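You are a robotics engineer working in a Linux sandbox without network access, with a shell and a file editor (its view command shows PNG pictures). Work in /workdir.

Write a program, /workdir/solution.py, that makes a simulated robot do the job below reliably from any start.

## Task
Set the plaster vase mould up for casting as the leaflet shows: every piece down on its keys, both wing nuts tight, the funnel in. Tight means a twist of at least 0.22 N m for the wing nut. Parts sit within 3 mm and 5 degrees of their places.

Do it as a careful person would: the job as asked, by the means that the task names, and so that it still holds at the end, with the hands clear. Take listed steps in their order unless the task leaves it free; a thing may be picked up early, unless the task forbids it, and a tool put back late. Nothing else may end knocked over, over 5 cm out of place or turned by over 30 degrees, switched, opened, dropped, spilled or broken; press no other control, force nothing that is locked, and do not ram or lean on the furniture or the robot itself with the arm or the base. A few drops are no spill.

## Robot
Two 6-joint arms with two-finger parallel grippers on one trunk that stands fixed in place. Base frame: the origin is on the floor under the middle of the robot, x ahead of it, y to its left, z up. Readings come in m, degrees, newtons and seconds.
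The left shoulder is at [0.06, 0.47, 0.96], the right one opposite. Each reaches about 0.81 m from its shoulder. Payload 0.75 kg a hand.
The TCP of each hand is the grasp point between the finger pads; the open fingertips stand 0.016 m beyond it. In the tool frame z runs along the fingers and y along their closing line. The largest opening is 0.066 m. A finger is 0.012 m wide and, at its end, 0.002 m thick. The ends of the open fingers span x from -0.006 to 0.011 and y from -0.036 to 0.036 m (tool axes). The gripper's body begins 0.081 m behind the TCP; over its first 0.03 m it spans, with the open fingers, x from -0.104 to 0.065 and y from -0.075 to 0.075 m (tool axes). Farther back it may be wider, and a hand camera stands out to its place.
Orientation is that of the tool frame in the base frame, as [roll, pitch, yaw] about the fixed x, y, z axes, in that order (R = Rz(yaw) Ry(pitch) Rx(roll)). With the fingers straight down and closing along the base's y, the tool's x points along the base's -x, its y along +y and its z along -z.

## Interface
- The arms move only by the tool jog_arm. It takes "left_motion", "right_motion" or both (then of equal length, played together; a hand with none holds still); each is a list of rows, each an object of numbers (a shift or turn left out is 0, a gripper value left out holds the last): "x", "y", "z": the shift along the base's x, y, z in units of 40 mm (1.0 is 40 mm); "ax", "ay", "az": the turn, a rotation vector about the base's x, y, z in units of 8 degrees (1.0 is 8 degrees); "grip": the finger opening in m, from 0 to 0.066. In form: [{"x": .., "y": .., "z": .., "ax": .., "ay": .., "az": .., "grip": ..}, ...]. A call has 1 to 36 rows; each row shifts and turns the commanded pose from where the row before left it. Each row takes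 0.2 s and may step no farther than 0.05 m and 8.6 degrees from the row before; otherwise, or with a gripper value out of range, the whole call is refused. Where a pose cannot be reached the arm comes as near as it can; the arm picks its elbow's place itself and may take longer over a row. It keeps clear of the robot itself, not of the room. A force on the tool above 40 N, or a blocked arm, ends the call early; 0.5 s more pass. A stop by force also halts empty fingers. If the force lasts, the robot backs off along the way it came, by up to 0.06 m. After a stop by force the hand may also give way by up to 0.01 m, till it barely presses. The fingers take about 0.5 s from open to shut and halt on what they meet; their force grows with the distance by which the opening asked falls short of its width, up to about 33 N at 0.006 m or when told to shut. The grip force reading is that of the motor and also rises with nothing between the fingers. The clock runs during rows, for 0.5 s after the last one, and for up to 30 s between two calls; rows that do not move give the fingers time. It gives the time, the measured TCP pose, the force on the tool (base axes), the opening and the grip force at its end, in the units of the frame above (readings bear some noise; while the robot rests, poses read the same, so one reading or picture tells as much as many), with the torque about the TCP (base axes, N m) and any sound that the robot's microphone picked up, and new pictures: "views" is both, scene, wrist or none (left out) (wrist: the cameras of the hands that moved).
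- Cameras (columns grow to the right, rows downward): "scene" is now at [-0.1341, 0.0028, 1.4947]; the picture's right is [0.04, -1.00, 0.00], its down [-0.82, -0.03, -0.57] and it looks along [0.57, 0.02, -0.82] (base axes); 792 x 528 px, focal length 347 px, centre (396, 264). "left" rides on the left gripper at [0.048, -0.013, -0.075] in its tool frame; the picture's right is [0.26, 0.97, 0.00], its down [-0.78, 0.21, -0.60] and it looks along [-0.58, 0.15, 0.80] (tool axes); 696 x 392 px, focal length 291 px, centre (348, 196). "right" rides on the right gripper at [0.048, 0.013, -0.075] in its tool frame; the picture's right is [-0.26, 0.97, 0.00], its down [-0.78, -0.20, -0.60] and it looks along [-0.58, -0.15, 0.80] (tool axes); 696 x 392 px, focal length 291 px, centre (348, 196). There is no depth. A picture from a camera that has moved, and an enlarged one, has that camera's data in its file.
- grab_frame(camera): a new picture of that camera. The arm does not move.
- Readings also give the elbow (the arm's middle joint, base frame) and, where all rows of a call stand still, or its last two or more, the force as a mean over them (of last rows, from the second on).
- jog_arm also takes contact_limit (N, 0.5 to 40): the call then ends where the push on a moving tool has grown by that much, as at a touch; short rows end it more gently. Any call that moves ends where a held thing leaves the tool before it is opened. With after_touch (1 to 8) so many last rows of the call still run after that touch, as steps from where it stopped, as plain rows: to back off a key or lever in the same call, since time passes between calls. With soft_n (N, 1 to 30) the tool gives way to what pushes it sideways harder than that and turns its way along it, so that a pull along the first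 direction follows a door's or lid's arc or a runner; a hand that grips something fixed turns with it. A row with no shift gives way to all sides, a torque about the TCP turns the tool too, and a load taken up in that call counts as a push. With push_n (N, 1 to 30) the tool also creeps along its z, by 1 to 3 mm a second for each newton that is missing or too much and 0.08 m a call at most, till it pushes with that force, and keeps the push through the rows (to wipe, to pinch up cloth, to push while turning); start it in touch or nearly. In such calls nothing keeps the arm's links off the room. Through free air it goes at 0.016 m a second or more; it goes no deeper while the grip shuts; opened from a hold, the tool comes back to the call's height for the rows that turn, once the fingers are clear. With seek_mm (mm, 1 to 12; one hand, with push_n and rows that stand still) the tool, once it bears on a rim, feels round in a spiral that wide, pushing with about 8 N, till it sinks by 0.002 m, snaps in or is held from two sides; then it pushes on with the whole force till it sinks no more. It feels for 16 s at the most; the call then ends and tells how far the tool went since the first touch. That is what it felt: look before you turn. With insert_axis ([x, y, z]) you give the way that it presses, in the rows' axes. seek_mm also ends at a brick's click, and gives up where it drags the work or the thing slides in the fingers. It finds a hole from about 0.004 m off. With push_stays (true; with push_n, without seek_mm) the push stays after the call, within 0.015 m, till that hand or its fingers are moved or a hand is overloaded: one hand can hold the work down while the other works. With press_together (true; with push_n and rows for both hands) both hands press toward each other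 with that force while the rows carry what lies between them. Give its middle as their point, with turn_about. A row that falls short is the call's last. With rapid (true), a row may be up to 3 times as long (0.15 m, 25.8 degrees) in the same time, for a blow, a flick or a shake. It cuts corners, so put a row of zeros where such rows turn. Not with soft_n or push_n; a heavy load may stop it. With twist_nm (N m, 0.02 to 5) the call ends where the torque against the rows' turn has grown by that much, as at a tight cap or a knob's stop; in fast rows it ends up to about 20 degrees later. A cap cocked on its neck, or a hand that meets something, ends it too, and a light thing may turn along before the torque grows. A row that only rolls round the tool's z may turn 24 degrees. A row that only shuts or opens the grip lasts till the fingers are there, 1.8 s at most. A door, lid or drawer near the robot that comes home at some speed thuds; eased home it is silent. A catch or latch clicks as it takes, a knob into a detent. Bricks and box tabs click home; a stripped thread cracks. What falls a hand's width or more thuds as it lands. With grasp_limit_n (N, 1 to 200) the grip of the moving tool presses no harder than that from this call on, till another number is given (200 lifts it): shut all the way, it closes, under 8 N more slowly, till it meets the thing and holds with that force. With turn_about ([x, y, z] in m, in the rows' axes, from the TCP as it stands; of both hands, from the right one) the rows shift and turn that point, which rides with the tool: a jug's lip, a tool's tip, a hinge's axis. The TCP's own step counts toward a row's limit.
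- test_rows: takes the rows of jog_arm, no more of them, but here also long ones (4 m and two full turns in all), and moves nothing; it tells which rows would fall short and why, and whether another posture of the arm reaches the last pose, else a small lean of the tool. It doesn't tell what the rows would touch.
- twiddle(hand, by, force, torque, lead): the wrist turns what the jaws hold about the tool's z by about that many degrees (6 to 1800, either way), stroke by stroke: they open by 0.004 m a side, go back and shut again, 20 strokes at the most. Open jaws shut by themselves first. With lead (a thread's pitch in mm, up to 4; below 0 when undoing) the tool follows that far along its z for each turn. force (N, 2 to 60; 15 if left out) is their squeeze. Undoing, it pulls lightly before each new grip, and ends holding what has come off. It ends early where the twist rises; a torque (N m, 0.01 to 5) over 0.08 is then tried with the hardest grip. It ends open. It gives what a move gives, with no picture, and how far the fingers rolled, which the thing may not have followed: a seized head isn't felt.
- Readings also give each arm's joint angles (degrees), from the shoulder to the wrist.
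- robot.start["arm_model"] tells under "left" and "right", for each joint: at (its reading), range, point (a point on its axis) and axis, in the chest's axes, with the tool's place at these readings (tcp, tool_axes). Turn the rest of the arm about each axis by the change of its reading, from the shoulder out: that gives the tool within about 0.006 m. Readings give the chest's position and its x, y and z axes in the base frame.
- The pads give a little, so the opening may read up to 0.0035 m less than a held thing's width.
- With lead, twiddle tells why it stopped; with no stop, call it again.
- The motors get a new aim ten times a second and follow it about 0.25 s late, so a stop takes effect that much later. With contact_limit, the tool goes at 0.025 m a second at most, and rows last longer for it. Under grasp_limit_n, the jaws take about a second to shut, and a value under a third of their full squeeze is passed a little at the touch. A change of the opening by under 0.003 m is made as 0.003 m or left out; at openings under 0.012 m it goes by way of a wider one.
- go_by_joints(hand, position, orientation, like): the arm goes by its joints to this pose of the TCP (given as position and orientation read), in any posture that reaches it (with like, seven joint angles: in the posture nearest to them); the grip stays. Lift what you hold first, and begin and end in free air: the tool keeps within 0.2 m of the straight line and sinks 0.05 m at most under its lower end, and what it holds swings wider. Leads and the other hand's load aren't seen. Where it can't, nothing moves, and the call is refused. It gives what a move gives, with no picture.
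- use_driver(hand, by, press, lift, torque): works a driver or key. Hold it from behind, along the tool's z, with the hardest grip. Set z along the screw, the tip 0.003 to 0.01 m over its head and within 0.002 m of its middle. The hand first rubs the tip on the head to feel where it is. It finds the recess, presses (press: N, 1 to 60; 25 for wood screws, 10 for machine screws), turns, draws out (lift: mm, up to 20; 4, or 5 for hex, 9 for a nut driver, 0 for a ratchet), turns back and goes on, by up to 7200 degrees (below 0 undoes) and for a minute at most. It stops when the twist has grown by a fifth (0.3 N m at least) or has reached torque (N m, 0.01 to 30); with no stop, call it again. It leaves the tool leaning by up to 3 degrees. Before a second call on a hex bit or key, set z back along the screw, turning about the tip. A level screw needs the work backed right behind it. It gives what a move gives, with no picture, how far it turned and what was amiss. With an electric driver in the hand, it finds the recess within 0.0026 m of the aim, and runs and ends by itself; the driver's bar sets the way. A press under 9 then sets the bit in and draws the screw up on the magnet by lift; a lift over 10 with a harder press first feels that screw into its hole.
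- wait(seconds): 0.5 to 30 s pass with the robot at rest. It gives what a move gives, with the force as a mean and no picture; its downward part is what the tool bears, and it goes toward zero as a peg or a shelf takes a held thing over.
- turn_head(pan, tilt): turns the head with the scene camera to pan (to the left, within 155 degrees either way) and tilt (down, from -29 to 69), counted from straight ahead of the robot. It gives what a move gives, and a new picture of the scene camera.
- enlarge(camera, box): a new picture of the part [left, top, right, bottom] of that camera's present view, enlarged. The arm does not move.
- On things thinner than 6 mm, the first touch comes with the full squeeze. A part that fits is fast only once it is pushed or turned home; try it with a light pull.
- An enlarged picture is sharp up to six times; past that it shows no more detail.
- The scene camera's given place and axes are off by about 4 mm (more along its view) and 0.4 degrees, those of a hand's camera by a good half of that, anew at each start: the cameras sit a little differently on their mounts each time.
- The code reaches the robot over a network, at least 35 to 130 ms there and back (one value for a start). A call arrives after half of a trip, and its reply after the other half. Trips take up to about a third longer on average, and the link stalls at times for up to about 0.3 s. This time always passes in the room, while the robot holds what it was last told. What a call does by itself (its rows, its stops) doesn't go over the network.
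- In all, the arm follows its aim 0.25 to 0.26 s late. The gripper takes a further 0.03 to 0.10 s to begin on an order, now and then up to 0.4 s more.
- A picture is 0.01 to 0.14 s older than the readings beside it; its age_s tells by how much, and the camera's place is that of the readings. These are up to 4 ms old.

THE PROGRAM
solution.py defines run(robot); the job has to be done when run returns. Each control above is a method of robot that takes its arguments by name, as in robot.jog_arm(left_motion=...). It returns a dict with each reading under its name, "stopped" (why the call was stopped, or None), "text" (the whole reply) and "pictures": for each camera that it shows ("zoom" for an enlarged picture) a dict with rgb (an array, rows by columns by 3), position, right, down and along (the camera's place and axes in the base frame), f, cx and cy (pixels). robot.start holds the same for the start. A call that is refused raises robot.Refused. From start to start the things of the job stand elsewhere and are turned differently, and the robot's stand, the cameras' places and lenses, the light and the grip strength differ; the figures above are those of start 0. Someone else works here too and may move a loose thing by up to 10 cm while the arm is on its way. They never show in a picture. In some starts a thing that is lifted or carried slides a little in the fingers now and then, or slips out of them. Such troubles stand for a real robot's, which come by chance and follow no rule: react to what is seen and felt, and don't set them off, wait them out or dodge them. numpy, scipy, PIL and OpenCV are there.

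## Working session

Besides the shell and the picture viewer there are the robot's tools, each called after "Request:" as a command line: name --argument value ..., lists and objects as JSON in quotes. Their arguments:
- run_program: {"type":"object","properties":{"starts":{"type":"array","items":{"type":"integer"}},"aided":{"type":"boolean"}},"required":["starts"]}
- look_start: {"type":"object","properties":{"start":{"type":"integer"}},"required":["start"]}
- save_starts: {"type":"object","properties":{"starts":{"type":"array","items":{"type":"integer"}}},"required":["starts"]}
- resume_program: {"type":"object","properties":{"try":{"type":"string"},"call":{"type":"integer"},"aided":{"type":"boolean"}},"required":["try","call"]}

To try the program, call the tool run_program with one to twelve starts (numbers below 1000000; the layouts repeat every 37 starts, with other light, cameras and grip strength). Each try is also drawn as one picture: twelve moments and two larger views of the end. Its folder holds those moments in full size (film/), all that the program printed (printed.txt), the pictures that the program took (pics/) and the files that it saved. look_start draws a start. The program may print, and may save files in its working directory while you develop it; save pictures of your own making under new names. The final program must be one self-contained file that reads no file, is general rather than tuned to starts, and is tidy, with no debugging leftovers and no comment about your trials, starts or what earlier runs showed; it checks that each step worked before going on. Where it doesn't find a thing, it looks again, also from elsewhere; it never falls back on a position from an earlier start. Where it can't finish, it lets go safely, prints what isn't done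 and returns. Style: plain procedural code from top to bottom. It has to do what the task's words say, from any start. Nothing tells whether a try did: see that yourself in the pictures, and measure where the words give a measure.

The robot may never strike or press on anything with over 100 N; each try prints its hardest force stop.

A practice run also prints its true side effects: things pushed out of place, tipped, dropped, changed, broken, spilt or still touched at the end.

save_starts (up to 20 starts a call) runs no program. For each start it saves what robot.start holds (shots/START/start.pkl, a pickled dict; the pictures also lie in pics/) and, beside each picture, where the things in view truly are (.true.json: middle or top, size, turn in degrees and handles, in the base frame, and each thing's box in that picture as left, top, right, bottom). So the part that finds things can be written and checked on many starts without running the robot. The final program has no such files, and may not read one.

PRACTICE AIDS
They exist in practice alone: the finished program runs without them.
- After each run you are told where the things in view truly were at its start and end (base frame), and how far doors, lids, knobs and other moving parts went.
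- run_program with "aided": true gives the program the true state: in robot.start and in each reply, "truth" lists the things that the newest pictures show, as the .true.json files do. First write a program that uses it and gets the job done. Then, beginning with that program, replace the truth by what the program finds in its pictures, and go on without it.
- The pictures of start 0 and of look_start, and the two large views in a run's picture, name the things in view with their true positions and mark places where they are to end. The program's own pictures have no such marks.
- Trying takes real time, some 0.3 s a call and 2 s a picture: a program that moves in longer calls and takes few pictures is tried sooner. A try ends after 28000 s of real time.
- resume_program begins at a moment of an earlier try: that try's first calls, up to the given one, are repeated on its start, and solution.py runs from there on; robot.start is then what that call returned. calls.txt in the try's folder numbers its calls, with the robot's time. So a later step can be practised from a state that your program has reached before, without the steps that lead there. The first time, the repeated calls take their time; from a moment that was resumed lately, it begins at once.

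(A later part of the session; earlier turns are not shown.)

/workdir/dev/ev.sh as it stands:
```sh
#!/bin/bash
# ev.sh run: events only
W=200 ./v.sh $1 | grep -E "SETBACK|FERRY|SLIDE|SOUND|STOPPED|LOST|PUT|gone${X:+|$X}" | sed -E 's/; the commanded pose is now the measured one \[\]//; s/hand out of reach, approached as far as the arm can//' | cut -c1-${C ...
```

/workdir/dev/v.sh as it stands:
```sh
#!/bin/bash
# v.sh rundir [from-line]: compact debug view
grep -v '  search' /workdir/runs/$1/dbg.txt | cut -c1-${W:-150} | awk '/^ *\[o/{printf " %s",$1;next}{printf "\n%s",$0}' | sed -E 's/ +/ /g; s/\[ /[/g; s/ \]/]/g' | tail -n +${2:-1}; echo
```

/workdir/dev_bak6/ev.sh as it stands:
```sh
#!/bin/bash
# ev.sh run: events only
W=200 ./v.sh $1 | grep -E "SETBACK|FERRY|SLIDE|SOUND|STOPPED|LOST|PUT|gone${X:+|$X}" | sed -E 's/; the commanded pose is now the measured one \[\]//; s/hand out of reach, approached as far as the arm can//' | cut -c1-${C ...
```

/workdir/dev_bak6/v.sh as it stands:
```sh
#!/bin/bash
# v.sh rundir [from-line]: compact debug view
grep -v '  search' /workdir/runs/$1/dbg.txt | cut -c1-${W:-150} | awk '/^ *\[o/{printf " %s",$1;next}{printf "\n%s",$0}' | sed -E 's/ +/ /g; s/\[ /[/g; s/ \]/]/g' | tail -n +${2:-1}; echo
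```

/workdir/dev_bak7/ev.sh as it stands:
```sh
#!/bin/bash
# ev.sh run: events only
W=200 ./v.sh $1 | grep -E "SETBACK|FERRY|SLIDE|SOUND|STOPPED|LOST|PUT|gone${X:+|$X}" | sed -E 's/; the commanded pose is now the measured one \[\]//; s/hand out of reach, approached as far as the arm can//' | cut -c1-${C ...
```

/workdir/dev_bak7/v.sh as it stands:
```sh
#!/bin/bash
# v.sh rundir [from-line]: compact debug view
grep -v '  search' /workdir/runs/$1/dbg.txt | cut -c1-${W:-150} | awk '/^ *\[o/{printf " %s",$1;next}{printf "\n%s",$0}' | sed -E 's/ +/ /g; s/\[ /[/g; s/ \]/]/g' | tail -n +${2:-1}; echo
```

```bash
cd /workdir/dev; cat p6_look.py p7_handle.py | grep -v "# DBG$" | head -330
```

```text
# ---------------------------------------------------------------- looking

HAND_SLACK, KNOWN = (8, 8, 5, 5, 5, 5), (2, 2, 0.3, 0.2, 0.2, 1)
KEYED, PERCHED, THREADED = (2, 2, 0.05, 0.05, 0.05, 2), (2, 2, 1, 2, 2, 3), (0.5, 0.5, 3, 1, 1, 10)
HAND_REACH, ASTRAY = (8, 8, 6, 4, 4, 4), (12, 12, 12, 8, 8, 12)
FINE = (1.5, 1.0, 0.6, 0.4, 0.25)


def scene_view(job, points):
    """An enlarged picture of these points from the head."""
    pixels = project(job.whole, job.poses["head"], points)[0]
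    middle, span = (pixels.min(axis=0) + pixels.max(axis=0)) / 2, np.ptp(pixels, axis=0)
    frame = np.array(job.whole["rgb"].shape[1::-1])
    reach = frame / 2 * np.clip((span / frame).max(), 1 / 6, 1)
    middle = np.clip(middle, reach, frame - reach)
    reply = job.robot.enlarge(camera="scene", box=np.r_[middle - reach, middle + reach].astype(int).tolist())
    return make_view(reply["pictures"]["zoom"], "head", np.eye(4))


def wrist_picture(job, arm):
    picture = job.robot.grab_frame(camera=arm.name)["pictures"][arm.name]
    arm.read = camera_pose(picture) @ inv(arm.told_mount)
    arm.angles = solve_joints(arm, arm.read, arm.angles, False)
    return picture


def mean_share(support):
    shares, counts = np.array(support).reshape(-1, 2).T
    return float(shares @ counts / (counts.sum() + 10))


def borne_out(links, support, mover):
    """The share of edges that the pictures bear out, in those links that change as the mover moves."""
    views = {}
    for (view, name), entry in zip(links, support):
        if (view["rig"] == mover) != (name == mover):
            views.setdefault(id(view), []).append(entry)
    counts = [sum(count for _, count in entries) for entries in views.values()]
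    return mean_share([(np.dot(*np.transpose(entries)) / max(count, 1), min(count, 200))
                       for entries, count in zip(views.values(), counts)])


def lock_on(links, poses, forms, free, mover, reach, sure=1.0, spreads=(1.8, 1.1, 0.7, 0.45)):
    """Fits from where the mover is thought to be and, unless that gives a sure share, from the places within
    its reach that the views suggest. Gives the best share of edges borne out, and the poses that go with it."""
    def fitted(start):
        trial = poses | {mover: start}
        return borne_out(links, fit(links, trial, forms, free, spreads), mover), trial

    results = [fitted(poses[mover])]
    if results[0][0] < sure:
        results += map(fitted, likely_places(links, poses, forms, mover, reach))
    return max(results, key=lambda result: result[0])


def lock_thing(view, poses, forms, name, slack, reach, sure=0.85):
    """Locks on to one thing in a view, trying a nut at all its turns; gives the share and the thing's pose."""
    results = []
    for yaw in (0, 30, -30, 60, -60, 90) if kind_of(name) == "nut" else [0]:
        guess = poses[name] @ flat(0, 0, 0, yaw)
        share, trial = lock_on([(view, name)], poses | {name: guess}, forms, {name: (guess, slack)}, name, reach, sure)
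        results.append((share, trial[name]))
        if share > sure:
            break
    return max(results, key=lambda result: result[0])


def find_mount(job, arm):
    """Finds where a hand's camera really sits, from the fingers' edges at two openings."""
    poses, forms, links = {"camera": arm.told_mount}, {}, []
    for opening in (0.025, WIDE):
        set_grip(job, [arm], opening)
        poses[opening], forms[opening] = np.eye(4), gripper(arm.width) | {"solids": []}
        links.insert(0, (make_view(wrist_picture(job, arm), "camera", np.eye(4)), opening))
    free = {"camera": (arm.told_mount, (2.5, 2.5, 2.5, 0.2, 0.2, 0.2))}
    share, poses = lock_on(links, poses, forms, free, "camera", (3, 3, 2, 0.2, 0.2, 0.2), 1, (1.5, 1.0, 0.6, 0.35, 0.2))
    arm.mount = poses["camera"] if share > 0.5 else arm.told_mount


def holding(arm):
    return bool(arm.held) and arm.width > max(0.004, width_at(arm.held, arm.hold) - 0.014)


def check_hold(arm, picture):
    """Finds how the held thing sits in the fingers, where it may have slid, swung or spun; tells whether it is there."""
    name = arm.held
    links, forms = [(make_view(picture, "hand", arm.mount), name)], {"hand": gripper(arm.width), name: FORMS[name]}
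    spins = (0, 11, -11, 22, -22) if kind_of(name) == "nut" else [0]
    results = []
    for swing, spin in itertools.product((0, 20, -20), spins):
        guess = PINCH @ pose(turn=(0, swing, 0)) @ inv(arm.hold @ PINCH) @ flat(0, 0, 0, spin)
        results.append(lock_on(links, {"hand": np.eye(4), name: guess}, forms, {name: (guess, (4, 1, 4, 1.5, 6, 1.5))},
                               name, (6, 0.7, 6, 1, 8, 1), 0.85, (1.5, 0.9, 0.5, 0.3)))
        if max(share for share, _ in results) > (0.7 if spin == spins[-1] else 0.84):
            break
    share, poses = max(results, key=lambda result: result[0])
    if share > 0.45:
        arm.hold = inv(poses[name])
    return share > 0.45


def neighbours(job, T):
    return [name for name in FORMS if name in job.poses and (name == "board" or near(job.poses[name], T, 0.25))]


def mould_anchors(job):
    return ["base"] + [name for name in PARTS if name in job.done]


def take_error(arm, tool, share, telling):
    """Keeps how far the tool truly is from where it reads, if the pictures leave no doubt."""
    error = gap(tool, arm.read)
    sound = share > 0.6 and size(error[0]) < 0.035 and size(error[1]) < 14
    if sound:
        arm.error = error
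        if telling:
            learn_error(arm)
    return sound


def take_pose(job, name, T):
    """Keeps a thing's pose as seen; that corrects a nut's count of turns, as it may have slipped in the fingers."""
    if on_rod(job.poses, name):
        job.turned[name] += wrap(yaw_of(job.poses[name]) - yaw_of(T), 180)
    job.poses[name] = T


def sight_thing(job, arm, name, again):
    """Finds where the empty hand truly is, and the thing that it is to grip; tells whether it could."""
    view = make_view(wrist_picture(job, arm), "hand", arm.mount)
    poses, forms = job.poses | {"hand": true_pose(arm)}, FORMS | {"hand": gripper(arm.width)}
    mounted = on_mould(poses, name)
    others = mould_anchors(job) if mounted else neighbours(job, poses["hand"])
    names = [name] + [other for other in others if other != name]
    links, free = [(view, other) for other in names], {"hand": (poses["hand"], HAND_SLACK)}
    _, poses = lock_on(links, poses, forms, free, "hand", HAND_REACH, 0.8 if again else 1)
    slack = THREADED if on_rod(poses, name) else KEYED if name in job.done else PERCHED if mounted else LEVEL
    poses[name] = lock_thing(view, poses, forms, name, slack, slack)[1]
    free |= {other: (poses[other], KNOWN if other != name else slack) for other in names}
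    support = fit(links, poses, forms, free, FINE)
    share = mean_share(support[:1] if again or support[0][1] > 40 else support)
    if not take_error(arm, poses["hand"], share, not again and mean_share(support) > 0.75):
        return False
    take_pose(job, name, poses[name])
    return True


def sight_load(job, arm, anchors, again):
    """Finds where the hand and its load truly are, against the anchors if there are any; tells whether it could."""
    picture, name = wrist_picture(job, arm), arm.held
    if not (holding(arm) and check_hold(arm, picture)):
        return False
    fingers = [planes @ inv(arm.hold) for planes in gripper(arm.width)["solids"]]
    forms = FORMS | {name: FORMS[name] | {"solids": FORMS[name]["solids"] + fingers}}
    poses = job.poses | {name: true_pose(arm) @ inv(arm.hold)}
    view = make_view(picture, name, arm.hold @ arm.mount)
    head = scene_view(job, np.vstack([corners_of(other, poses[other]) for other in anchors[:1] + [name]]))
    others = [other for other in neighbours(job, poses[name]) if other not in anchors + [name]]
    main = [(head, name)] + list(itertools.product((view, head), anchors))
    links = main + [(view, other) for other in others]
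    free = {name: (poses[name], HAND_SLACK)}
    if anchors:
        free["head"] = poses["head"], (1.5, 1.5, 1.5, 0.1, 0.1, 0.1)
    _, poses = lock_on(links, poses, forms, free, name, HAND_REACH, 0.8 if again else 1)
    support = fit(links, poses, forms, free | {other: (poses[other], KNOWN) for other in others}, FINE)
    share = borne_out(links, support, name)
    return take_error(arm, poses[name] @ arm.hold, share, not again and share > 0.75)


def is_seated(poses, name):
    if name not in poses:
        return False
    off = inv(seat_of(poses, name)) @ poses[name]
    yaw = wrap(yaw_of(off), 1 if kind_of(name) == "nut" else FORMS[name]["period"])
    return size(off[:2, 3]) < 0.003 and -0.004 < off[2, 3] < 0.0025 and tilt_of(off) < 3 and abs(yaw) < 3


def on_rod(poses, name):
    """Whether this is a nut that has gone down over its rod."""
    if kind_of(name) != "nut" or name not in poses:
        return False
    off = poses[name][:3, 3] - seat_of(poses, name)[:3, 3]
    return size(off[:2]) < 0.005 and -0.005 < off[2] < 0.013


def check_mould(job):
    """Measures the parts on the base in a close picture; forgets those that aren't there."""
    view, poses = scene_view(job, corners_of("base", job.poses["base"])), dict(job.poses)
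    firm = [name for name in PARTS if name in job.done and kind_of(name) != "nut"]
    links, free = [(view, name) for name in ["base"] + firm], {"head": (poses["head"], (4, 4, 4, 0.4, 0.4, 0.4))}
    fit(links, poses, FORMS, free)
    support = fit(links, poses, FORMS, free | {name: (poses[name], KEYED) for name in firm}, FINE)
    firm = [name for name, (share, count) in zip(firm, support[1:]) if share > 0.5 or count < 20]
    for name in [name for name in PARTS if on_mould(poses, name)]:
        if name not in firm:
            slack = THREADED if on_rod(poses, name) else PERCHED
            results = [lock_thing(view, poses, FORMS, name, slack, np.maximum(slack, 3))]
            for drop in (0, 0.015, 0.03) if results[0][0] < 0.7 else []:
                results.append(lock_thing(view, poses | {name: raised(poses[name], -drop)}, FORMS, name, ASTRAY, ASTRAY))
            share, poses[name] = max(results, key=lambda result: result[0] + 0.12 * (result is results[0]))
            if share < 0.5:
                del poses[name], job.poses[name]
            if not on_rod(poses, name):
                job.done, job.tight = job.done - {name}, job.tight - {name}
        if name in poses:
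            take_pose(job, name, poses[name])


def survey(job):
    """Finds all things anew with the head's camera, first where they were, then anywhere; gives the missing ones."""
    poses, first, missing = job.poses, "base" not in job.poses, ["base"]
    tiles = {y: scene_view(job, box((0.25, 0.72), (y - 0.25, y + 0.25), [BOARD])) for y in (0.28, 0, -0.28)}
    looks, parts = [(tile, (0.48, y)) for y, tile in tiles.items()], sorted(PARTS, key=lambda n: -FORMS[n]["dims"][1])
    for name in [name for name in ["base"] + parts if name in poses and not on_mould(poses, name)]:
        share, T = check_guess(tiles[min(tiles, key=lambda y: abs(y - poses[name][1, 3]))], poses, name, poses[name])
        if share is None or share > enough(name, T):
            poses.update(placed(poses, name, T))
            missing = [other for other in missing if other != name]
        elif name != "base":
            del poses[name]
    missing = find_missing(poses, missing, looks)
    if not missing and any(on_mould(poses, name) for name in PARTS):
        check_mould(job)
    missing += find_missing(poses, [name for name in parts if name not in poses], looks)
    if first:
        names = [name for name in poses if name in FORMS]
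        free = {name: (poses[name], (10, 10, 0.1, 0.05, 0.05, 6)) for name in names}
        free["head"] = poses["head"], (3, 3, 8, 0.4, 0.4, 0.2)
        fit(list(itertools.product(tiles.values(), names)), poses, FORMS, free, (1.5, 1.0, 0.6, 0.4, 0.3))
    return missing


def search_by_hand(job, arm, missing):
    """Looks for the missing things with a hand's camera, from where it is; gives those that it doesn't find."""
    view = make_view(wrist_picture(job, arm), "hand", arm.mount)
    poses, forms = job.poses | {"hand": true_pose(arm)}, FORMS | {"hand": gripper(arm.width)}
    links = [(view, name) for name in FORMS if name in poses and name not in missing]
    share, poses = lock_on(links, poses, forms, {"hand": (poses["hand"], HAND_SLACK)}, "hand", HAND_REACH, 1, (4, 2.5, 1.5, 1))
    if take_error(arm, poses["hand"], share, False):
        camera = poses["hand"] @ arm.mount
        middle = camera[:2, 3] + camera[:2, 2] * (BOARD - camera[2, 3]) / camera[2, 2]
        missing = find_missing(poses, missing, [(view, middle)])
        job.poses.update({name: poses[name] for name in FORMS if name in poses})
    return missing


# ---------------------------------------------------------------- handling

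FINGERTIPS = box([3.5], (-30, 30), [15]) * MM
ENTRY = {"bar": ROD_TOP - SEATS["bar"][1], "nut": ROD_TOP - SEATS["nut"][1], "funnel": SPOUT}  # mm over the seat
ENTERED = {"bar": 0.0225, "nut": 0.0105, "funnel": 0.018}  # heights at which a part is surely over its rod or in its hole
GROPING = [(0.6, 0), (1.3, 0), (1.3, 144), (1.3, 288), (1.3, 72), (1.3, 216), (2, 0), (0, 0)]  # next aims: mm, degrees
JAMS = 2  # after so many jams of the funnel, the nuts are slackened to let it line the holes up


def body_of(arm):
    return loaded(arm.width, arm.held, arm.hold) if arm.held else gripper(arm.width)


def room_for(job, arm, floor=BOARD):
    return obstacles(job.poses, floor, arm.held)


def travel(job, arm, goal):
    """Takes the tool up, across at the lowest clear height, and down to a true pose."""
    arm.error = expected_error(arm, posture(arm, goal))
    goal, body = as_read(arm, goal), body_of(arm)
    room, end = room_for(job, arm) if "board" in job.poses else None, posture(arm, goal)
    for height in max(arm.read[2, 3], goal[2, 3]) + np.arange(0, 0.3, 0.02):
        up = straight(arm, arm.angles, raised(arm.read, height - arm.read[2, 3]))
        down = straight(arm, end, raised(goal, height - goal[2, 3]))[::-1] + [end]
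        across = swept(arm, up[-1], down[0])
        if not room or all(min(clearance(arm, forward(arm, angles)[0], body, room)) > 0.022 for angles in across):
            break
    return follow(job, [(arm, up + across + down[1:])])


def park(job, arm):
    """Takes a hand out of the head's view, and sets its aim afresh by a move of the joints."""
    if not arm.parked:
        home = upright((0.3, 0.45 * arm.side, 1.0), 0)
        if not (travel(job, arm, home) or travel(job, arm, home)):
            return
        turn = Rotation.from_matrix(home[:3, :3]).as_euler("xyz", degrees=True)
        with contextlib.suppress(job.robot.Refused):
            note(job, job.robot.go_by_joints(hand=arm.name, position=home[:3, 3].tolist(), orientation=turn.tolist()))
            arm.aim, arm.bias, arm.doubt = home, SAG, 10.0
        arm.parked = True


def come_over(job, arm, goal, hover):
    """Brings the tool over a true pose, high enough to be clear of everything before it has seen where it is."""
    body, room = body_of(arm), room_for(job, arm)
    entry = next((height for height in hover + np.arange(0.012, 0.25, 0.005)
                  if min(clearance(arm, raised(goal, height), body, room)) > 0.02), 0.25)
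    return travel(job, arm, raised(goal, entry))


def level_with(arm, goal):
    """The goal, raised to the tool's height."""
    return raised(goal, max(0.0, true_pose(arm)[2, 3] - goal[2, 3]))


def sink_to(job, arm, goal):
    """Lowers the tool through free air to a true pose; gives how far above it the tool stays."""
    for _ in range(3):
        if true_pose(arm)[2, 3] - goal[2, 3] > 0.0015:
            glide(job, arm, goal, 0.004)
    return true_pose(arm)[2, 3] - goal[2, 3]


def relax(job, arm):
    """Takes the strain off the joints, so that the hand stays put when it lets go."""
    follow(job, [(arm, [arm.angles])], free=False)


def back_off(job, arm, height=0.03):
    return shift_by(job, arm, (0, 0, height), 0.008)


def reach_for(job, arm, name, hold, hover):
    """Brings the fingers down to a hold on a thing, by sight; tells whether they got there."""
    if not come_over(job, arm, job.poses[name] @ hold, hover):
        return False
    if not sight_thing(job, arm, name, False):
        if name != "base" and not on_mould(job.poses, name):
            del job.poses[name]
        return False
```

```bash
cd /workdir/dev; cat p6_look.py p7_handle.py | grep -v "# DBG$" | tail -n +331; cat p8_nut.py
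```

```text
    if not workable(job.poses, name, job.poses[name], [(0, arm, hold)], 0.001):
        return False
    goal = job.poses[name] @ hold
    if not (glide(job, arm, level_with(arm, goal)) and glide(job, arm, raised(goal, hover))
            and sight_thing(job, arm, name, True)):
        return False
    goal = job.poses[name] @ hold
    if not settle(job, arm, raised(goal, hover), FINGERTIPS, 0.0012 if kind_of(name) == "nut" else 0.002):
        return False
    short = sink_to(job, arm, goal)
    if short > 0.004:
        back_off(job, arm)
    return short <= 0.004


def grip(job, arm, name, hold, hover):
    """Shuts the fingers on a thing; tells whether they have it as planned."""
    set_grip(job, [arm], opening_for(name, hold))
    if not reach_for(job, arm, name, hold, hover):
        return False
    set_grip(job, [arm], 0.0, grasp_limit_n=14 if name == "funnel" else 200)
    if abs(arm.width - (0.007 if name == "base" else width_at(name, hold))) < 0.005:
        return True
    set_grip(job, [arm], opening_for(name, hold))
    back_off(job, arm)
    return False


def hover_for(poses, name, hold):
    """The height over its hold at which the open fingers are just clear of a part."""
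    return corners_of(name, poses[name])[:, 2].max() - (poses[name] @ hold @ PINCH)[2, 3] + 0.013


def pick(job, arm, name, hold):
    """Takes a part up; tells whether it is in the hand."""
    if not grip(job, arm, name, hold, hover_for(job.poses, name, hold)):
        arm.shunned.append((name, hold))
        return False
    arm.held, arm.hold = name, hold
    return back_off(job, arm) and holding(arm)


def draw_in(job, arm, name, hold):
    """Draws a part toward the shoulder, with the shut fingers in its hole."""
    set_grip(job, [arm], 0.0)
    drawn = reach_for(job, arm, name, hold, hover_for(job.poses, name, hold))
    if drawn:
        way = (arm.shoulder - job.poses[name][:3, 3]) * (1, 1, 0)
        way *= 1 - 0.57 / size(way)
        drawn = shift_by(job, arm, way, 0.004, free=False)
        job.poses[name] = nudged(job.poses[name], way)
        shift_by(job, arm, -0.025 * arm.read[:3, 2], 0.006)
    set_grip(job, [arm], 0.03)
    return drawn


def release(job, arm):
    """Opens the fingers on what they hold and draws them up clear of it."""
    name = arm.held
    relax(job, arm)
    job.poses[name], arm.held = true_pose(arm) @ inv(arm.hold), None
    set_grip(job, [arm], opening_for(name, arm.hold))
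    back_off(job, arm)


def underside(arm):
    """Points of the held part's underside, in the tool frame."""
    return carry(inv(arm.hold), FORMS[arm.held]["face"] * (1, 1, 0))


def hover_at(job, arm, T, anchors, slack=0.0012):
    """Holds the load still at a pose in free air, true to it by sight."""
    return (glide(job, arm, T @ arm.hold) and sight_load(job, arm, anchors, True)
            and settle(job, arm, T @ arm.hold, underside(arm), slack))


def lower_to(job, arm, T, anchors):
    """Lowers the load to a pose, with little force; gives how far over it the load stays, or None if it isn't seen."""
    for past in (0.003, 0.006):
        glide(job, arm, raised(T @ arm.hold, -past), 0.004, free=False)
        if not sight_load(job, arm, anchors, True):
            return None
        over = carry(true_pose(arm) - T @ arm.hold, underside(arm))[:, 2].max()
        if not 0.002 < over < 0.0042:
            break
    return over


def put_down(job, arm, goal):
    """Stands the held part on the board: gently by sight, and by feel where that leaves a doubt."""
    name = arm.held
    if not come_over(job, arm, goal @ arm.hold, 0.012):
        return False
    sight_load(job, arm, [], False)
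    if not (holding(arm) and glide(job, arm, level_with(arm, goal @ arm.hold))):
        return False
    hover_at(job, arm, raised(goal, 0.012), [], 0.003)
    if not near(true_pose(arm), goal @ arm.hold, 0.03):
        back_off(job, arm)
        return False
    over = lower_to(job, arm, goal, [])
    if not holding(arm):
        return False
    for past in (0.008, 0.016, 0.024) if over is None or over > 0.002 else []:
        glide(job, arm, raised(goal @ arm.hold, -past), 0.004, free=False)
        if gap(true_pose(arm), goal @ arm.hold)[0][2] + past > 0.0045:
            break
    release(job, arm)
    job.poses[name] = nudged(goal, (job.poses[name] - goal)[:3, 3] * (1, 1, 0))
    return True


def stand_back(job, arm, skip):
    """Stands the held part where it came from, or on a free spot past so many; tipped, if it has swung
    too far in the fingers to be set down level."""
    name, pinch = arm.held, arm.hold @ PINCH
    spots = [T for _, T in sorted(free_spots(job.poses, name), key=lambda spot: spot[0])]
    spots = [job.poses[name]] * (not on_mould(job.poses, name)) + spots
    for tip, spot in itertools.product((0, 15, -15, 30, -30), spots[skip:]):
        goal = spot @ pinch @ pose(turn=(0, tip, 0)) @ inv(pinch)
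        goal = raised(goal, floor_of(name, spot) - floor_of(name, goal))
        if workable(job.poses, name, goal, [(0, arm, arm.hold)], 0.003):
            if put_down(job, arm, goal):
                job.poses[name] = nudged(spot, (job.poses[name] - goal)[:3, 3])
            return


def let_go(job, arm):
    """After a step that went wrong: stands a held part back on the board, or notes that it has left the hand."""
    for skip in (0, 20, 40):
        if holding(arm):
            stand_back(job, arm, skip)
    if holding(arm):
        shift_by(job, arm, (0, 0, BOARD - 0.005 - floor_of(arm.held, true_pose(arm) @ inv(arm.hold))), free=False)
        release(job, arm)
    if arm.held:
        name, last, arm.held = arm.held, true_pose(arm) @ inv(arm.hold), None
        if overlap(footprint(name, last), footprint("base", job.poses["base"], -0.02)):
            job.poses[name] = raised(last, min(0.0, seat_of(job.poses, name)[2, 3] + 0.03 - last[2, 3]))
        set_grip(job, [arm], WIDE)


def put_on(job, arm, seat):
    """Lowers the held part on to its keys, or over the rods, or into its hole. A second half comes down
    well aside of the first and then moves in. A funnel that jams is let go of, as it may then drop in by itself."""
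    name, kind, anchors = arm.held, kind_of(arm.held), mould_anchors(job)
    beside = kind in ("blue", "pink") and kind in map(kind_of, job.done)
    goal, aside = (seat @ pose((shift * beside, 0, 0)) for shift in (0.001, 0.007))
    height = ENTRY.get(kind, KEY_HEIGHT) * MM + 0.006
    if not (come_over(job, arm, aside @ arm.hold, FORMS[name]["dims"][2] if beside else height)
            and sight_load(job, arm, anchors, False)):
        return False
    if beside and not (glide(job, arm, level_with(arm, aside @ arm.hold))
                       and hover_at(job, arm, raised(aside, height), anchors, 0.003)):
        return False
    aim, drift = goal, np.zeros(3)
    for radius, angle in GROPING:
        if not (workable(job.poses, name, aim, [(0, arm, arm.hold)], 0.001)
                and glide(job, arm, level_with(arm, aim @ arm.hold))):
            return False
        if hover_at(job, arm, raised(aim, height), anchors):
            over = lower_to(job, arm, raised(aim, ENTERED.get(kind, 0.0)), anchors)
            if over is not None and over <= 0.002:
                if kind in ("bar", "funnel"):
                    over = lower_to(job, arm, goal, anchors)
                jammed = kind == "funnel" and over is not None and over > 0.006
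                job.jams += jammed
                return holding(arm) and not (jammed and job.jams == JAMS)
        drift += (true_pose(arm) @ inv(arm.hold) - aim)[:3, 3] * (1, 1, 0)
        aim = nudged(goal, -radius * MM * carry(flat(0, 0, 0, angle), drift) / (size(drift) + 1e-9))
        back_off(job, arm, max(0.0, goal[2, 3] + height - carry(true_pose(arm), underside(arm))[:, 2].min()))
        if not sight_load(job, arm, anchors, True):
            return False
    return False


def top_shift(job):
    """How far the top's hole is from the bar's, as that will lie under tight nuts, and the shift that closes the gap.
    Work on the nuts draws the bar toward the robot; lengthwise it rides along with the top, as far as its play goes."""
    base = job.poses["base"] @ flat(0, 0, 0, 180 * (job.poses["base"][0, 1] < 0))
    top, bar = (carry(inv(base), job.poses[name][:3, 3]) for name in ("top", "bar"))
    lengthwise, across = np.clip(2 * bar[0] - top[0], min(bar[0], -MM), max(bar[0], MM)), min(bar[1], 0.0)
    return size((bar[0] - top[0], across - top[1])), base[:3, :2] @ (lengthwise - top[0], across - top[1])


def line_up(job, arm, hold):
    """Shifts the top on its keys, under the loose bar, so that the funnel will pass both holes."""
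    shift = top_shift(job)[1]
    if not grip(job, arm, "top", hold, hover_for(job.poses, "top", hold)):
        return False
    across = job.poses["top"][:3, 1]
    pushed = across * (across @ ((true_pose(arm) - job.poses["top"] @ hold) @ PINCH)[:3, 3])
    settle(job, arm, nudged(true_pose(arm), shift - pushed), FINGERTIPS, 0.0006)
    relax(job, arm)
    set_grip(job, [arm], WIDE)
    return back_off(job, arm)


def slide_base(job, ways, goal):
    """Draws the base to a goal with a hand on each rod. The shoulders give way, so they are led by their lag."""
    gripped = [arm for _, arm, hold in ways if grip(job, arm, "base", hold, 0.01)]
    if len(gripped) == 2:
        start, paths = job.poses["base"], []
        shift, turn = gap(goal, start)
        shares = eased(int(max(size(shift) / 0.006, size(turn) / 2)) + 1)
        for arm in gripped:
            hold, path = inv(start) @ true_pose(arm), [arm.angles]
            for share in shares:
                path.append(solve_joints(arm, as_read(arm, nudged(start, share * shift, share * turn) @ hold), path[-1]))
            paths.append((arm, path))
        ends = [path[-1] for _, path in paths]
        for _ in range(3):
            ran = follow(job, paths, free=False)
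            lags = [(end - arm.angles) * np.eye(6)[0] for arm, end in zip(gripped, ends)]
            if not ran or np.abs(lags).max() < 0.4:
                break
            paths = [(arm, list(path[-1] + np.outer(eased(4), lag.clip(-2.5, 2.5))))
                     for (arm, path), lag in zip(paths, lags)]
        follow(job, [(arm, [arm.angles]) for arm in gripped], free=False)
        job.poses["base"] = goal
    if gripped:
        set_grip(job, gripped, 0.05)
    return len(gripped) == 2


# ---------------------------------------------------------------- the wing nuts
# One nut alone would lever the bar up, so both are run down before either is tightened.

NUT_OPENING, ROLL_END = 0.055, 165.0
THREAD, PITCH = 0.00725, 0.00125  # how far over its seat a nut meets the thread, and what a turn lowers it by
TWIST = 0.32  # N m, with a margin over what counts as tight


def nut_height(job, name):
    """How far a nut is over its seat: by the turns that it has made, as far as the pictures agree."""
    seen = job.poses[name][2, 3] - seat_of(job.poses, name)[2, 3]
    return float(np.clip(THREAD - PITCH * job.turned[name] / 360, seen - 0.0025, seen + 0.0025))


def over_nut(job, arm, name):
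    """The tool's pose astride a nut's hub, with the fingertips just clear of the bar,
    and with room for the wrist to turn from there: clockwise, or the other way for a tight nut."""
    nut, level = job.poses[name], seat_of(job.poses, name)[2, 3] + 0.0212
    goals = [upright((*nut[:2, 3], level), yaw_of(nut) + yaw) for yaw in (0, 180)]
    sense = -arm.side if name in job.tight else arm.side
    return min(goals, key=lambda goal: (ROLL_END - sense * posture(arm, as_read(arm, goal))[5]) % 360)


def roll(job, arm, degrees, **options):
    """Turns the wrist alone, clockwise as seen from above."""
    turns = np.linspace(0, degrees, int(abs(degrees) / 8.2) + 2)[1:]
    return jog(job, [(arm, [arm.aim @ pose(turn=(0, 0, turn)) for turn in turns])], **options)


def sight_nut(job, arm, name, again):
    return sight_thing(job, arm, name, again) and on_rod(job.poses, name)


def face_nut(job, arm, name):
    """Sets the open fingers astride a nut, by sight; tells whether they are there."""
    for _ in range(3):
        goal = over_nut(job, arm, name)
        if true_pose(arm)[2, 3] < goal[2, 3] - 0.002:
            back_off(job, arm, 0.005)
        if not (roll(job, arm, arm.side * (arm.angles[5] - posture(arm, as_read(arm, goal))[5]))
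                and sight_nut(job, arm, name, True)):
            return False
        goal = over_nut(job, arm, name)
        shift, turn = gap(goal, true_pose(arm))
        if size(turn) < 45 and not settle(job, arm, goal, np.zeros((1, 3)), 0.0012):
            return False
        if size(turn) < 45 and size(shift) < 0.008:
            return True
    return False


def leave_nut(job, arm, name, start):
    """Counts how far the wrist has turned a nut clockwise from a starting angle, and lets go of it."""
    turned = start - arm.side * arm.angles[5]
    job.poses[name] = job.poses[name] @ flat(0, 0, -PITCH * turned / 360, -turned)
    job.turned[name] += turned
    relax(job, arm)
    set_grip(job, [arm], NUT_OPENING)


def stroke(job, arm, name, degrees, step):
    """Grips a nut, turns it clockwise step by step and lets go. Tells whether the twist ended the stroke."""
    set_grip(job, [arm], 0.0, grasp_limit_n=200)
    start, idle = arm.side * arm.angles[5], np.median(job.idle[name] or [0.05])
    left = min(degrees, start + ROLL_END) if abs(arm.width - FORMS[name]["dims"][1]) < 0.004 else 0
    twists, stiff = [0.0] * 3, False
    width = arm.width  # DBG
    while left > 1 and not stiff:
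        turn = min(left, step * (2 if twists[-1] < 0.4 * TWIST else 1))
        if not roll(job, arm, turn, twist_nm=TWIST):
            stiff = "torque" in (job.reply["stopped"] or "")
            break
        twists.append(-arm.read[:3, 2] @ job.reply[arm.name + "_moment"] - idle)
        left, stiff = left - turn, twists[-1] > TWIST or np.mean(twists[-3:]) > 0.85 * TWIST
    if name not in job.done:
        job.idle[name] += [twist + idle for twist in twists[3:]]
    turned = start - arm.side * arm.angles[5]  # DBG
    dbg("  STROKE h", round(nut_height(job, name) / MM, 1), "seen", round((job.poses[name][2, 3] - seat_of(job.poses, name)[2, 3]) / MM, 1), "w", width, arm.width, "turn", round(turned), "q6", arm.angles[5].round(), "idle", round(idle, 2), "M", np.round(twists[3:], 2), [(t["centre"], t["yaw"]) for t in job.reply.get("truth", []) if t["name"] == "wing nut" and t["centre"][2] > 0.85])  # DBG
    leave_nut(job, arm, name, start)
    return stiff


def run_down(job, arm, name):
    """Turns a nut down its rod till it all but touches the bar."""
    for _ in range(20):
        if not face_nut(job, arm, name):
            return False
        degrees = 360 * (nut_height(job, name) - 0.0008) / PITCH
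        if degrees < 60 or stroke(job, arm, name, min(degrees, 180), 90):
            job.done.add(name)
            return True
    return False


def tighten(job, arm, name):
    """Turns a nut in short steps till it takes the twist, with the nut down on the bar."""
    for _ in range(10):
        if not face_nut(job, arm, name):
            return False
        if stroke(job, arm, name, 180, 8) and nut_height(job, name) < 0.003:
            job.tight.add(name)
            return True
    return False


def slacken(job, arm, name):
    """Undoes a tight nut by about half a turn, and takes the hand away."""
    if not face_nut(job, arm, name):
        return False
    job.tight.remove(name)
    set_grip(job, [arm], 0.0, grasp_limit_n=200)
    start = arm.side * arm.angles[5]
    undone = roll(job, arm, -min(180, ROLL_END - start))
    dbg("  SLACKEN", name, round(start), round(arm.side * arm.angles[5]), arm.width)  # DBG
    leave_nut(job, arm, name, start)
    back_off(job, arm)
    park(job, arm)
    return undone


def work_nut(job, name):
    """Goes to a nut that is on its rod, with the nearer hand, to run it down, to tighten it or to slacken it."""
    arm = max(job.arms, key=lambda arm: spare_reach(arm, upright(job.poses[name][:3, 3], 0)))
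    set_grip(job, [arm], NUT_OPENING)
    if not (come_over(job, arm, over_nut(job, arm, name), 0.02) and sight_nut(job, arm, name, False)):
        return False
    goal = over_nut(job, arm, name)
    if size(gap(goal, true_pose(arm))[1]) < 45 and not glide(job, arm, level_with(arm, goal)):
        return False
    return (slacken if name in job.tight else tighten if name in job.done else run_down)(job, arm, name)
```

```bash
cd /workdir/dev; echo == 16; ./ev.sh 027_start16; ./v.sh 027_start16 | grep -n "CALL" | tail -16 | head -3; W=130 ./v.sh 027_start16 | awk '/CALL.*top/{c++} c>=1' | grep -v settle | head -50
```

```text
== 16
FERRY bar left 0.0 [0.325 0.111] [-0. -0. 1.] 48.7
 gone top 0.72 [o008]
SLIDE [0.43 0.02] 90 (array([0.43, 0.02]), 90) 164.7
 gone top 0.71 [o019]
 gone top 0.72
 gone top 0.71
 gone top 0.72
 gone top 0.71
 gone top 0.71
SETBACK 1 top 776.2
SETBACK 2 top 841.8
SETBACK 3 top 901.3
SETBACK 4 top 951.2
SETBACK 5 top 1001.1
SETBACK 6 top 1051.1
SETBACK 7 top 1106.6
SETBACK 8 top 1166.0
SETBACK 9 top 1216.0
SETBACK 10 top 1266.2
SETBACK 11 top 1321.5
SETBACK 12 top 1380.5
SETBACK 13 top 1430.8
SETBACK 14 top 1480.9
188:CALL 319 ['pink2'] missing [] 671.5
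222:CALL 370 ['top'] missing [] 766.7
235:CALL 398 ['top'] missing [] 831.8
CALL 370 ['top'] missing [] 766.7
SEAT top right 1.0 766.7
 thing [-1.3 1.3 0.] [0. -0. -1.3] top:0.49/179 board:1.00/117 [o093]
 sight 0.47 [8.4 -2. -2.7] [-0.5 1.7 -0.3] off [3.4 1.5 -5.6] [-0.8 1.3 -0.2] 
SETBACK 1 top 776.2
 firm [o094] [o095]
 sight 0.92 [1.7 3.8 1.3] [-1.1 2.9 -2.7] off [-0.1 1.5 -0.7] [0.4 0.1 0.3] [o096]
 sight 0.91 [5. 6.1 2.3] [-1.5 3.1 -3.2] off [1.3 1.2 -0.8] [0.2 0.4 0.2] [o097]
 sight 0.9 [4.8 7.5 2.5] [-0.1 3. -3.] off [-0.4 1. -0.4] [0.4 -0.1 0.2] [o098]
 sight 0.95 [3.3 5.1 1.6] [-1. 3. -2.9] off [0.4 1.3 -0.8] [0.5 0.2 0.1] [o099]
 sight 0.9 [2.2 2.4 0.6] [1.9 0.9 1.5] off [-0.9 2.5 -2.7] [1.3 0.4 1.3] [o100]
 sight 0.84 [5.2 0.8 1.9] [2.2 1.4 2.1] off [1.7 2.5 -1.7] [1.5 0.8 1.7] [o101]
 sight 0.87 [2.4 -0.3 1.4] [1.4 1.6 1.9] off [-1.6 0.9 -2.2] [1. 0.8 1.6] 
CALL 398 ['top'] missing [] 831.8
SEAT top right 1.2 831.8
 thing [-1.3 1.9 0.] [0. 0. -1.7] top:0.49/169 board:1.00/99 [o102]
 sight 0.46 [8.9 -1.9 -3.7] [-0.9 1.9 -0.5] off [4. 1.6 -6.7] [-1.2 1.4 -0.4] 
SETBACK 2 top 841.8
 firm [o103] [o104]
 sight 0.92 [1.9 3.6 1.5] [-1.2 2.9 -2.7] off [0. 1.3 -0.5] [0.4 0.1 0.2] [o105]
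 sight 0.91 [5. 6.1 2.3] [-1.5 3.1 -3.2] off [1.2 1.2 -0.7] [0.2 0.4 0.2] [o106]
 sight 0.9 [4.7 7.4 2.6] [-0.1 3.1 -3.1] off [-0.4 1. -0.3] [0.4 -0.1 0.2] [o107]
 sight 0.95 [3.1 4.9 1.6] [-1. 2.9 -2.9] off [0.3 1.2 -0.8] [0.5 0.2 0.2] [o108]
 sight 0.91 [2.1 2.5 0.8] [1.9 0.9 1.6] off [-0.9 2.6 -2.5] [1.3 0.4 1.4] [o109]
 sight 0.84 [5.1 0.8 1.5] [2.2 1.4 2.1] off [1.6 2.5 -2.1] [1.6 0.8 1.7] [o110]
 sight 0.86 [2.3 -0.4 1.4] [1.4 1.6 1.9] off [-1.7 0.8 -2.2] [1. 0.8 1.6] [o111]
 sight 0.88 [2.7 -0.3 1.8] [2.2 1.1 1.7] off [-0.7 0.4 -1.6] [1.5 0.5 1.4] 
CALL 429 ['top'] missing ['top'] 901.3
SETBACK 3 top 901.3
 firm [o112] [o113]
 sight 0.92 [1.6 4. 1.4] [-1.1 2.9 -2.7] off [-0.2 1.7 -0.5] [0.4 0.1 0.2] [o114]
 sight 0.91 [5. 6.3 2.5] [-1.6 3.1 -3.2] off [1.2 1.3 -0.5] [0.2 0.4 0.2] [o115]
 sight 0.9 [4.7 7.3 2.4] [-0.1 3.1 -3.1] off [-0.4 0.9 -0.5] [0.4 -0.1 0.2] [o116]
 sight 0.95 [3.2 4.8 1.7] [-1. 3. -2.9] off [0.3 1.1 -0.7] [0.5 0.2 0.2] [o117]
 sight 0.91 [2.1 2.6 0.6] [1.9 0.9 1.5] off [-0.9 2.8 -2.7] [1.2 0.4 1.3] [o118]
 sight 0.84 [5.2 0.6 1.5] [2.2 1.3 2.1] off [1.7 2.4 -2.1] [1.6 0.8 1.7] [o119]
 sight 0.87 [2.2 -0.6 1.4] [1.3 1.6 1.9] off [-1.8 0.6 -2.1] [1. 0.8 1.6] [o120]
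 sight 0.87 [3.8 -0.4 2.4] [2.2 1.3 1.6] off [0.4 0.3 -1.] [1.6 0.7 1.4] 
CALL 453 ['top'] missing ['top'] 951.2
SETBACK 4 top 951.2
 firm [o121] [o122]
 sight 0.91 [1.6 4. 1.4] [-1.2 2.9 -2.7] off [-0.2 1.7 -0.6] [0.4 0.1 0.2] [o123]
 sight 0.91 [5. 6.5 2.4] [-1.6 3.2 -3.2] off [1.3 1.6 -0.7] [0.2 0.5 0.2] [o124]
 sight 0.9 [4.6 7.6 2.6] [-0. 3. -3.1] off [-0.6 1.1 -0.3] [0.4 -0.1 0.2] [o125]
 sight 0.95 [3. 5. 1.9] [-1. 3. -2.9] off [0.2 1.2 -0.6] [0.5 0.2 0.1] [o126]
 sight 0.91 [2.1 2.2 0.9] [1.9 1. 1.6] off [-0.9 2.3 -2.4] [1.3 0.4 1.3] [o127]
 sight 0.84 [5.1 0.8 1.7] [2.2 1.4 2.1] off [1.6 2.5 -1.9] [1.6 0.8 1.7] [o128]
 sight 0.86 [2.1 -0.4 1.4] [1.3 1.6 1.9] off [-1.8 0.7 -2.1] [1. 0.8 1.6] [o129]
 sight 0.84 [2.8 -0.9 2.] [2.2 1.1 1.7] off [-0.6 -0.1 -1.4] [1.6 0.5 1.5] 
CALL 477 ['top'] missing ['top'] 1001.1
```

```bash
cd /workdir/dev; cat o.py | head -20; S=1 python3 o.py 027_start16 93 8 ; cat p2_fit.py
```

```text
"""o.py run n n n ...: stacks overlay pictures into /tmp/a.png (S = scale)"""
import sys,glob,os
from PIL import Image
ims=[Image.open(glob.glob(f'/workdir/runs/{sys.argv[1]}/o{int(k):03d}_*.jpg')[0]) for k in sys.argv[2:]]
W=1500; x=y=h=0; pos=[]
for i in ims:
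    if x+i.width>W: x=0; y+=h; h=0
    pos.append((x,y)); x+=i.width; h=max(h,i.height)
out=Image.new('RGB',(max(p[0]+i.width for p,i in zip(pos,ims)),y+h))
for p,i in zip(pos,ims): out.paste(i,p)
s=float(os.environ.get('S',1)); out.resize((int(out.width*s),int(out.height*s)),Image.LANCZOS).save('/tmp/a.png')

# ---------------------------------------------------------------- fitting shapes to pictures
# A view rides on a rig (a hand or the head); poses maps the names of rigs and things to poses.

def camera_pose(picture):
    T = np.eye(4)
    axes = np.array([picture[k] for k in ("right", "down", "along")], float).T
    u, _, vt = np.linalg.svd(axes)
    T[:3, :3], T[:3, 3] = u @ vt, picture["position"]
    return T


def make_view(picture, rig, mount):
    return {"rig": rig, "mount": mount, "f": picture["f"], "blurs": {},
            "centre": np.array([picture["cx"], picture["cy"]]) - 0.5,
            "rgb": np.asarray(picture["rgb"], np.float32)[..., :3]}


def blurred(view, step):
    if step not in view["blurs"]:
        view["blurs"][step] = cv2.GaussianBlur(view["rgb"], (0, 0), 0.8 * step)
    return view["blurs"][step]


def project(view, camera, points):
    """Pixels and depths of points."""
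    q = (points - camera[:3, 3]) @ camera[:3, :3]
    depth = np.maximum(q[..., 2], 1e-3)
    return view["centre"] + view["f"] * q[..., :2] / depth[..., None], depth


def sample(image, pixels):
    pixels = pixels.astype(np.float32)
    return cv2.remap(image, pixels[..., 0], pixels[..., 1], cv2.INTER_LINEAR,
                     borderMode=cv2.BORDER_REPLICATE)


def within(view, pixels, margin=3):
    height, width = view["rgb"].shape[:2]
    return np.all((pixels >= margin) & (pixels <= (width - 1 - margin, height - 1 - margin)), axis=-1)


def hidden(points, eye, solids):
    """Which points lie behind one of the solids, given as (planes, pose); the eye's own housing aside."""
    behind = np.zeros(len(points), bool)
    for planes, T in solids:
        planes = planes @ inv(T) + (0, 0, 0, 0.2 * MM)
        at_eye = planes @ np.r_[eye, 1]
        if at_eye.max() > 0.005:
            at_points = points @ planes[:, :3].T + planes[:, 3]
            rate = at_eye - at_points
            cross = -at_points / np.where(np.abs(rate) < 1e-12, 1e-12, rate)
            enter = np.where(rate < 0, cross, 0).max(axis=1)
            leave = np.where(rate >= 0, cross, 1).min(axis=1)
            behind |= np.maximum(enter, 0) < np.minimum(leave, 1)
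    return behind


def outline(form, eye):
    """Points and tangents of the edges that face an eye, all in the thing's own frame."""
    edges = form["edges"]
    sight = eye - edges[:, :3]
    sight /= np.linalg.norm(sight, axis=1)[:, None]
    one, two = (np.sum(sight * edges[:, k:k + 3], axis=1) for k in (6, 9))
    low, high = np.minimum(one, two), np.maximum(one, two)
    shown = np.where(edges[:, 12] > 0, low > 0.05, high > 0.05)
    rows = [edges[shown, :6]]
    for x, y, z0, r0, z1, r1 in form["cones"]:
        spread = (r0 + (r1 - r0) / (z1 - z0) * (eye[2] - z0)) / np.hypot(eye[0] - x, eye[1] - y)
        if abs(spread) < 0.95:
            for side in (-1, 1):
                a = np.arctan2(eye[1] - y, eye[0] - x) + side * np.arccos(spread)
                ends = [np.array([x + r * np.cos(a), y + r * np.sin(a), z]) / MM
                        for z, r in ((z0, r0), (z1, r1))]
                rows.append(line(*ends, Z, Z)[:, :6])
    rows = np.vstack(rows)
    return rows[:, :3], rows[:, 3:]


def visible_edges(view, poses, name, forms):
    """The thing's edge samples that a view shows: own points, pixels, picture normals, depths."""
    camera, T = poses[view["rig"]] @ view["mount"], poses[name]
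    own, tangents = outline(forms[name], carry(inv(T), camera[:3, 3]))
    points = carry(T, own)
    pixels, depth = project(view, camera, points)
    along = project(view, camera, points + 1e-4 * tangents @ T[:3, :3].T)[0] - pixels
    length = np.linalg.norm(along, axis=1)
    keep = within(view, pixels) & (depth > 0.015) & (length * depth / view["f"] > 2e-5)
    keep[keep] = ~hidden(points[keep], camera[:3, 3], solids_of(poses, forms))
    normals = along[keep, ::-1] * (-1, 1) / length[keep, None]
    return own[keep], pixels[keep], normals, depth[keep]


def solids_of(poses, forms):
    return [(planes, poses[name]) for name, form in forms.items() if name in poses
            for planes in form["solids"]]


def edges_across(view, pixels, normals, spread):
    """Offsets and strengths of the picture's edges along each sample's normal."""
    step = int(np.clip(np.median(spread) / 2.5, 1, 4))
    count = int(np.clip(3 * spread.max() / step + 2, 4, 30))
    offsets = step * np.arange(-count, count + 1.0)
    grid = pixels[:, None] + offsets[:, None] * normals[:, None]
    along = normals[:, None, ::-1] * (1, -1)
    colours = sum(sample(blurred(view, step), grid + k * step * along) for k in (-1.5, 0, 1.5)) / 3
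    change = (colours[:, 2:] - colours[:, :-2]) / 2
    grey = change.mean(axis=2, keepdims=True)
    slope = np.linalg.norm(grey + 2 * (change - grey), axis=2)
    before, peak, after = slope[:, :-2], slope[:, 1:-1], slope[:, 2:]
    fine = 0.5 * (before - after) / np.minimum(before - 2 * peak + after, -1e-6)
    strength = np.where((peak >= before) & (peak > after), peak ** 2 / (peak ** 2 + 64), 0)
    return offsets[2:-2] + step * np.clip(fine, -0.5, 0.5), strength


def fit(links, poses, forms, free, spreads=(2.0, 1.2, 0.7, 0.4, 0.25)):
    """Moves the free poses till the edges of each (view, thing) link lie on the picture's.

    free maps a name to (expected pose, its slack in mm and degrees about the outer axes).
    Gives for each link the share of its samples that lie on an edge, and their number.
    """
    column = {name: 6 * k for k, name in enumerate(free)}
    support = [(0.0, 0)] * len(links)
    for spread_mm in spreads:
        traces = []
        for k, (view, name) in enumerate(links):
            own, pixels, normals, depth = visible_edges(view, poses, name, forms)
            support[k] = (0.0, 0)
            if len(own) >= 4:
                spread = np.maximum(spread_mm * MM * view["f"] / depth, 0.8)
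                traces.append((k, own, pixels, normals, spread,
                               *edges_across(view, pixels, normals, spread)))
        for _ in range(3):
            H, g = np.zeros((6 * len(free),) * 2), np.zeros(6 * len(free))
            for name, (expected, slack) in free.items():
                shift, turn = gap(expected, poses[name])
                weight = 1 / np.r_[np.array(slack[:3]) * MM, np.radians(slack[3:])] ** 2
                span = np.arange(6) + column[name]
                H[span, span] += weight
                g[span] += weight * np.r_[shift, np.radians(turn)]
            for k, own, pixels, normals, spread, offsets, strength in traces:
                view, name = links[k]
                camera, points = poses[view["rig"]] @ view["mount"], carry(poses[name], own)
                now, depth = project(view, camera, points)
                miss = offsets - np.sum((now - pixels) * normals, axis=1)[:, None]
                pull = strength * np.exp(-0.5 * (miss / spread[:, None]) ** 2)
                total = pull.sum(axis=1)
                support[k] = (float(np.mean(pull.max(axis=1) > 0.15)), len(own))
                error = np.sum(pull * miss, axis=1) / (total + 1e-9)
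                weight = total / (total + 0.2) / (1.0 + spread ** 2)
                inward = np.c_[normals * view["f"], -np.sum(normals * (now - view["centre"]), axis=1)]
                rate = inward / depth[:, None] @ camera[:3, :3].T
                J = np.zeros((len(own), len(g)))
                for key, sign in ((name, 1), (view["rig"], -1)):
                    if key in free:
                        lever = np.cross(points - poses[key][:3, 3], rate)
                        J[:, column[key]:column[key] + 6] += sign * np.c_[rate, lever]
                H += J.T @ (J * weight[:, None])
                g += J.T @ (weight * error)
            step = np.linalg.solve(H, g)
            for name, c in column.items():
                poses[name] = nudged(poses[name], step[c:c + 3], np.degrees(step[c + 3:c + 6]))
    return support


def edge_maps(rgb, bins=8):
    """For each of some directions, how clearly an edge runs across it at each pixel."""
    smooth = cv2.GaussianBlur(rgb, (0, 0), 0.7)
    smooth = 2 * smooth - smooth.mean(axis=2, keepdims=True)
    gx, gy = (cv2.Sobel(smooth, cv2.CV_32F, *d) / 8 for d in ((1, 0), (0, 1)))
    xx, xy, yy = (np.einsum("ijk,ijk->ij", a, b) for a, b in ((gx, gx), (gx, gy), (gy, gy)))
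    maps = []
    for a in np.arange(bins) * np.pi / bins:
        across = (xx - yy) * np.float32(np.cos(2 * a)) + xy * np.float32(2 * np.sin(2 * a))
        maps.append(across / (xx + yy + 100))
    return np.array(maps)


def direction_bins(normals, bins):
    return np.round(np.arctan2(normals[:, 1], normals[:, 0]) * bins / np.pi).astype(np.int32) % bins


def votes(maps, pixels, normals, low, high):
    """Mean edge match of the samples for each whole shift from low up to high (column, row)."""
    bins, height, width = maps.shape
    total = np.zeros((high[1] - low[1], high[0] - low[0]), np.float32)
    for (u, v), k in zip(np.round(pixels).astype(int) + low, direction_bins(normals, bins)):
        u0, v0 = max(u, 0), max(v, 0)
        u1, v1 = min(u + total.shape[1], width), min(v + total.shape[0], height)
        if u1 > u0 and v1 > v0:
            total[v0 - v:v1 - v, u0 - u:u1 - u] += maps[k, v0:v1, u0:u1]
    return total / max(len(pixels), 1)


def peaks(score, count, apart):
    """The (value, column, row) of the highest separate peaks."""
    score, found = score.copy(), []
    for _ in range(count):
        _, value, _, (u, v) = cv2.minMaxLoc(score)
        found.append((value, u, v))
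        cv2.circle(score, (u, v), apart, -1.0, -1)
    return found


def edge_finder(view, names, poses, forms, mover, scales):
    """For moves of a thing or rig, given in multiples of the scales, how the things' edge samples shift
    in a view (mm), and a function that tells how well each move brings them onto the picture's edges."""
    camera = poses[view["rig"]] @ view["mount"]
    seen = [visible_edges(view, poses, name, forms) for name in names]
    points = np.vstack([carry(poses[name], own) for name, (own, *_) in zip(names, seen)])
    pixels, normals, depth = (np.concatenate([s[k] for s in seen]) for k in (1, 2, 3))
    if len(points) < 12:
        return None
    per_mm = view["f"] * MM / np.median(depth)
    zoom = min(1.0, 1 / (per_mm * np.clip(np.ptp(pixels, axis=0).max() / per_mm / 60, 0.6, 1.3)))
    maps = edge_maps(cv2.resize(view["rgb"], None, fx=zoom, fy=zoom, interpolation=cv2.INTER_AREA))
    maps = np.pad([cv2.GaussianBlur(m, (0, 0), 1.0) for m in maps], ((0, 0), (1, 1), (1, 1)))
    few = np.linspace(0, len(points) - 1, min(len(points), 150)).astype(int)
    points, pixels, which = points[few], pixels[few], direction_bins(normals[few], len(maps))
    rates = []
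    for move in np.diag(scales) * (-0.1 if view["rig"] == mover else 0.1):
        moved = carry(nudged(poses[mover], move[:3] * MM, move[3:]) @ inv(poses[mover]), points)
        rates.append(10 * zoom * (project(view, camera, moved)[0] - pixels))
    rates, start = np.float32(rates), np.float32((pixels + 0.5) * zoom + 1)

    def match(moves):
        u, v = ((start[:, k] + np.float32(moves) @ rates[..., k]).clip(0, maps.shape[2 - k] - 1).astype(np.int32)
                for k in (0, 1))
        return maps.take((which * maps.shape[1] + v) * maps.shape[2] + u).mean(axis=1)

    return rates.reshape(6, -1) / np.sqrt(len(few)), match


def likely_places(links, poses, forms, mover, slack, count=4):
    """Poses of a thing or rig, within some times its slack, at which the links' edges meet the pictures'."""
    finders = []
    for view in {id(view): view for view, _ in links}.values():
        names = [name for seen, name in links if seen is view and (view["rig"] == mover) != (name == mover)]
        finders += filter(None, [names and edge_finder(view, names, poses, forms, mover, np.array(slack, float))])
    if not finders:
        return []

    def score(moves):
        return np.mean([match(moves) for _, match in finders], axis=0) - 0.004 * np.sum(moves ** 2, axis=1)

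    rates, chance = np.hstack([rate for rate, _ in finders]), np.random.default_rng(0)
    moves = chance.normal(size=(40000, 6)) * chance.uniform(0.2, 1, (40000, 1))
    moves = moves[np.argsort(-score(moves))[:150]]
    for cells in (1.5, 1.2, 0.9, 0.7, 0.5, 0.3):
        spread = np.linalg.inv(rates @ rates.T / cells ** 2 + np.eye(6) * 4)
        trials = moves[:, None] + chance.multivariate_normal(np.zeros(6), spread, (len(moves), 40))
        trials[:, 0] = moves
        scores = score(trials.reshape(-1, 6)).reshape(len(moves), -1)
        moves = trials[np.arange(len(moves)), scores.argmax(axis=1)][np.argsort(-scores.max(axis=1))]
    best = []
    for move in moves:
        if len(best) < count and all(size((move - other) @ rates) > 3 for other in best):
            best.append(move)
    return [nudged(poses[mover], (move * slack)[:3] * MM, (move * slack)[3:]) for move in best]
```

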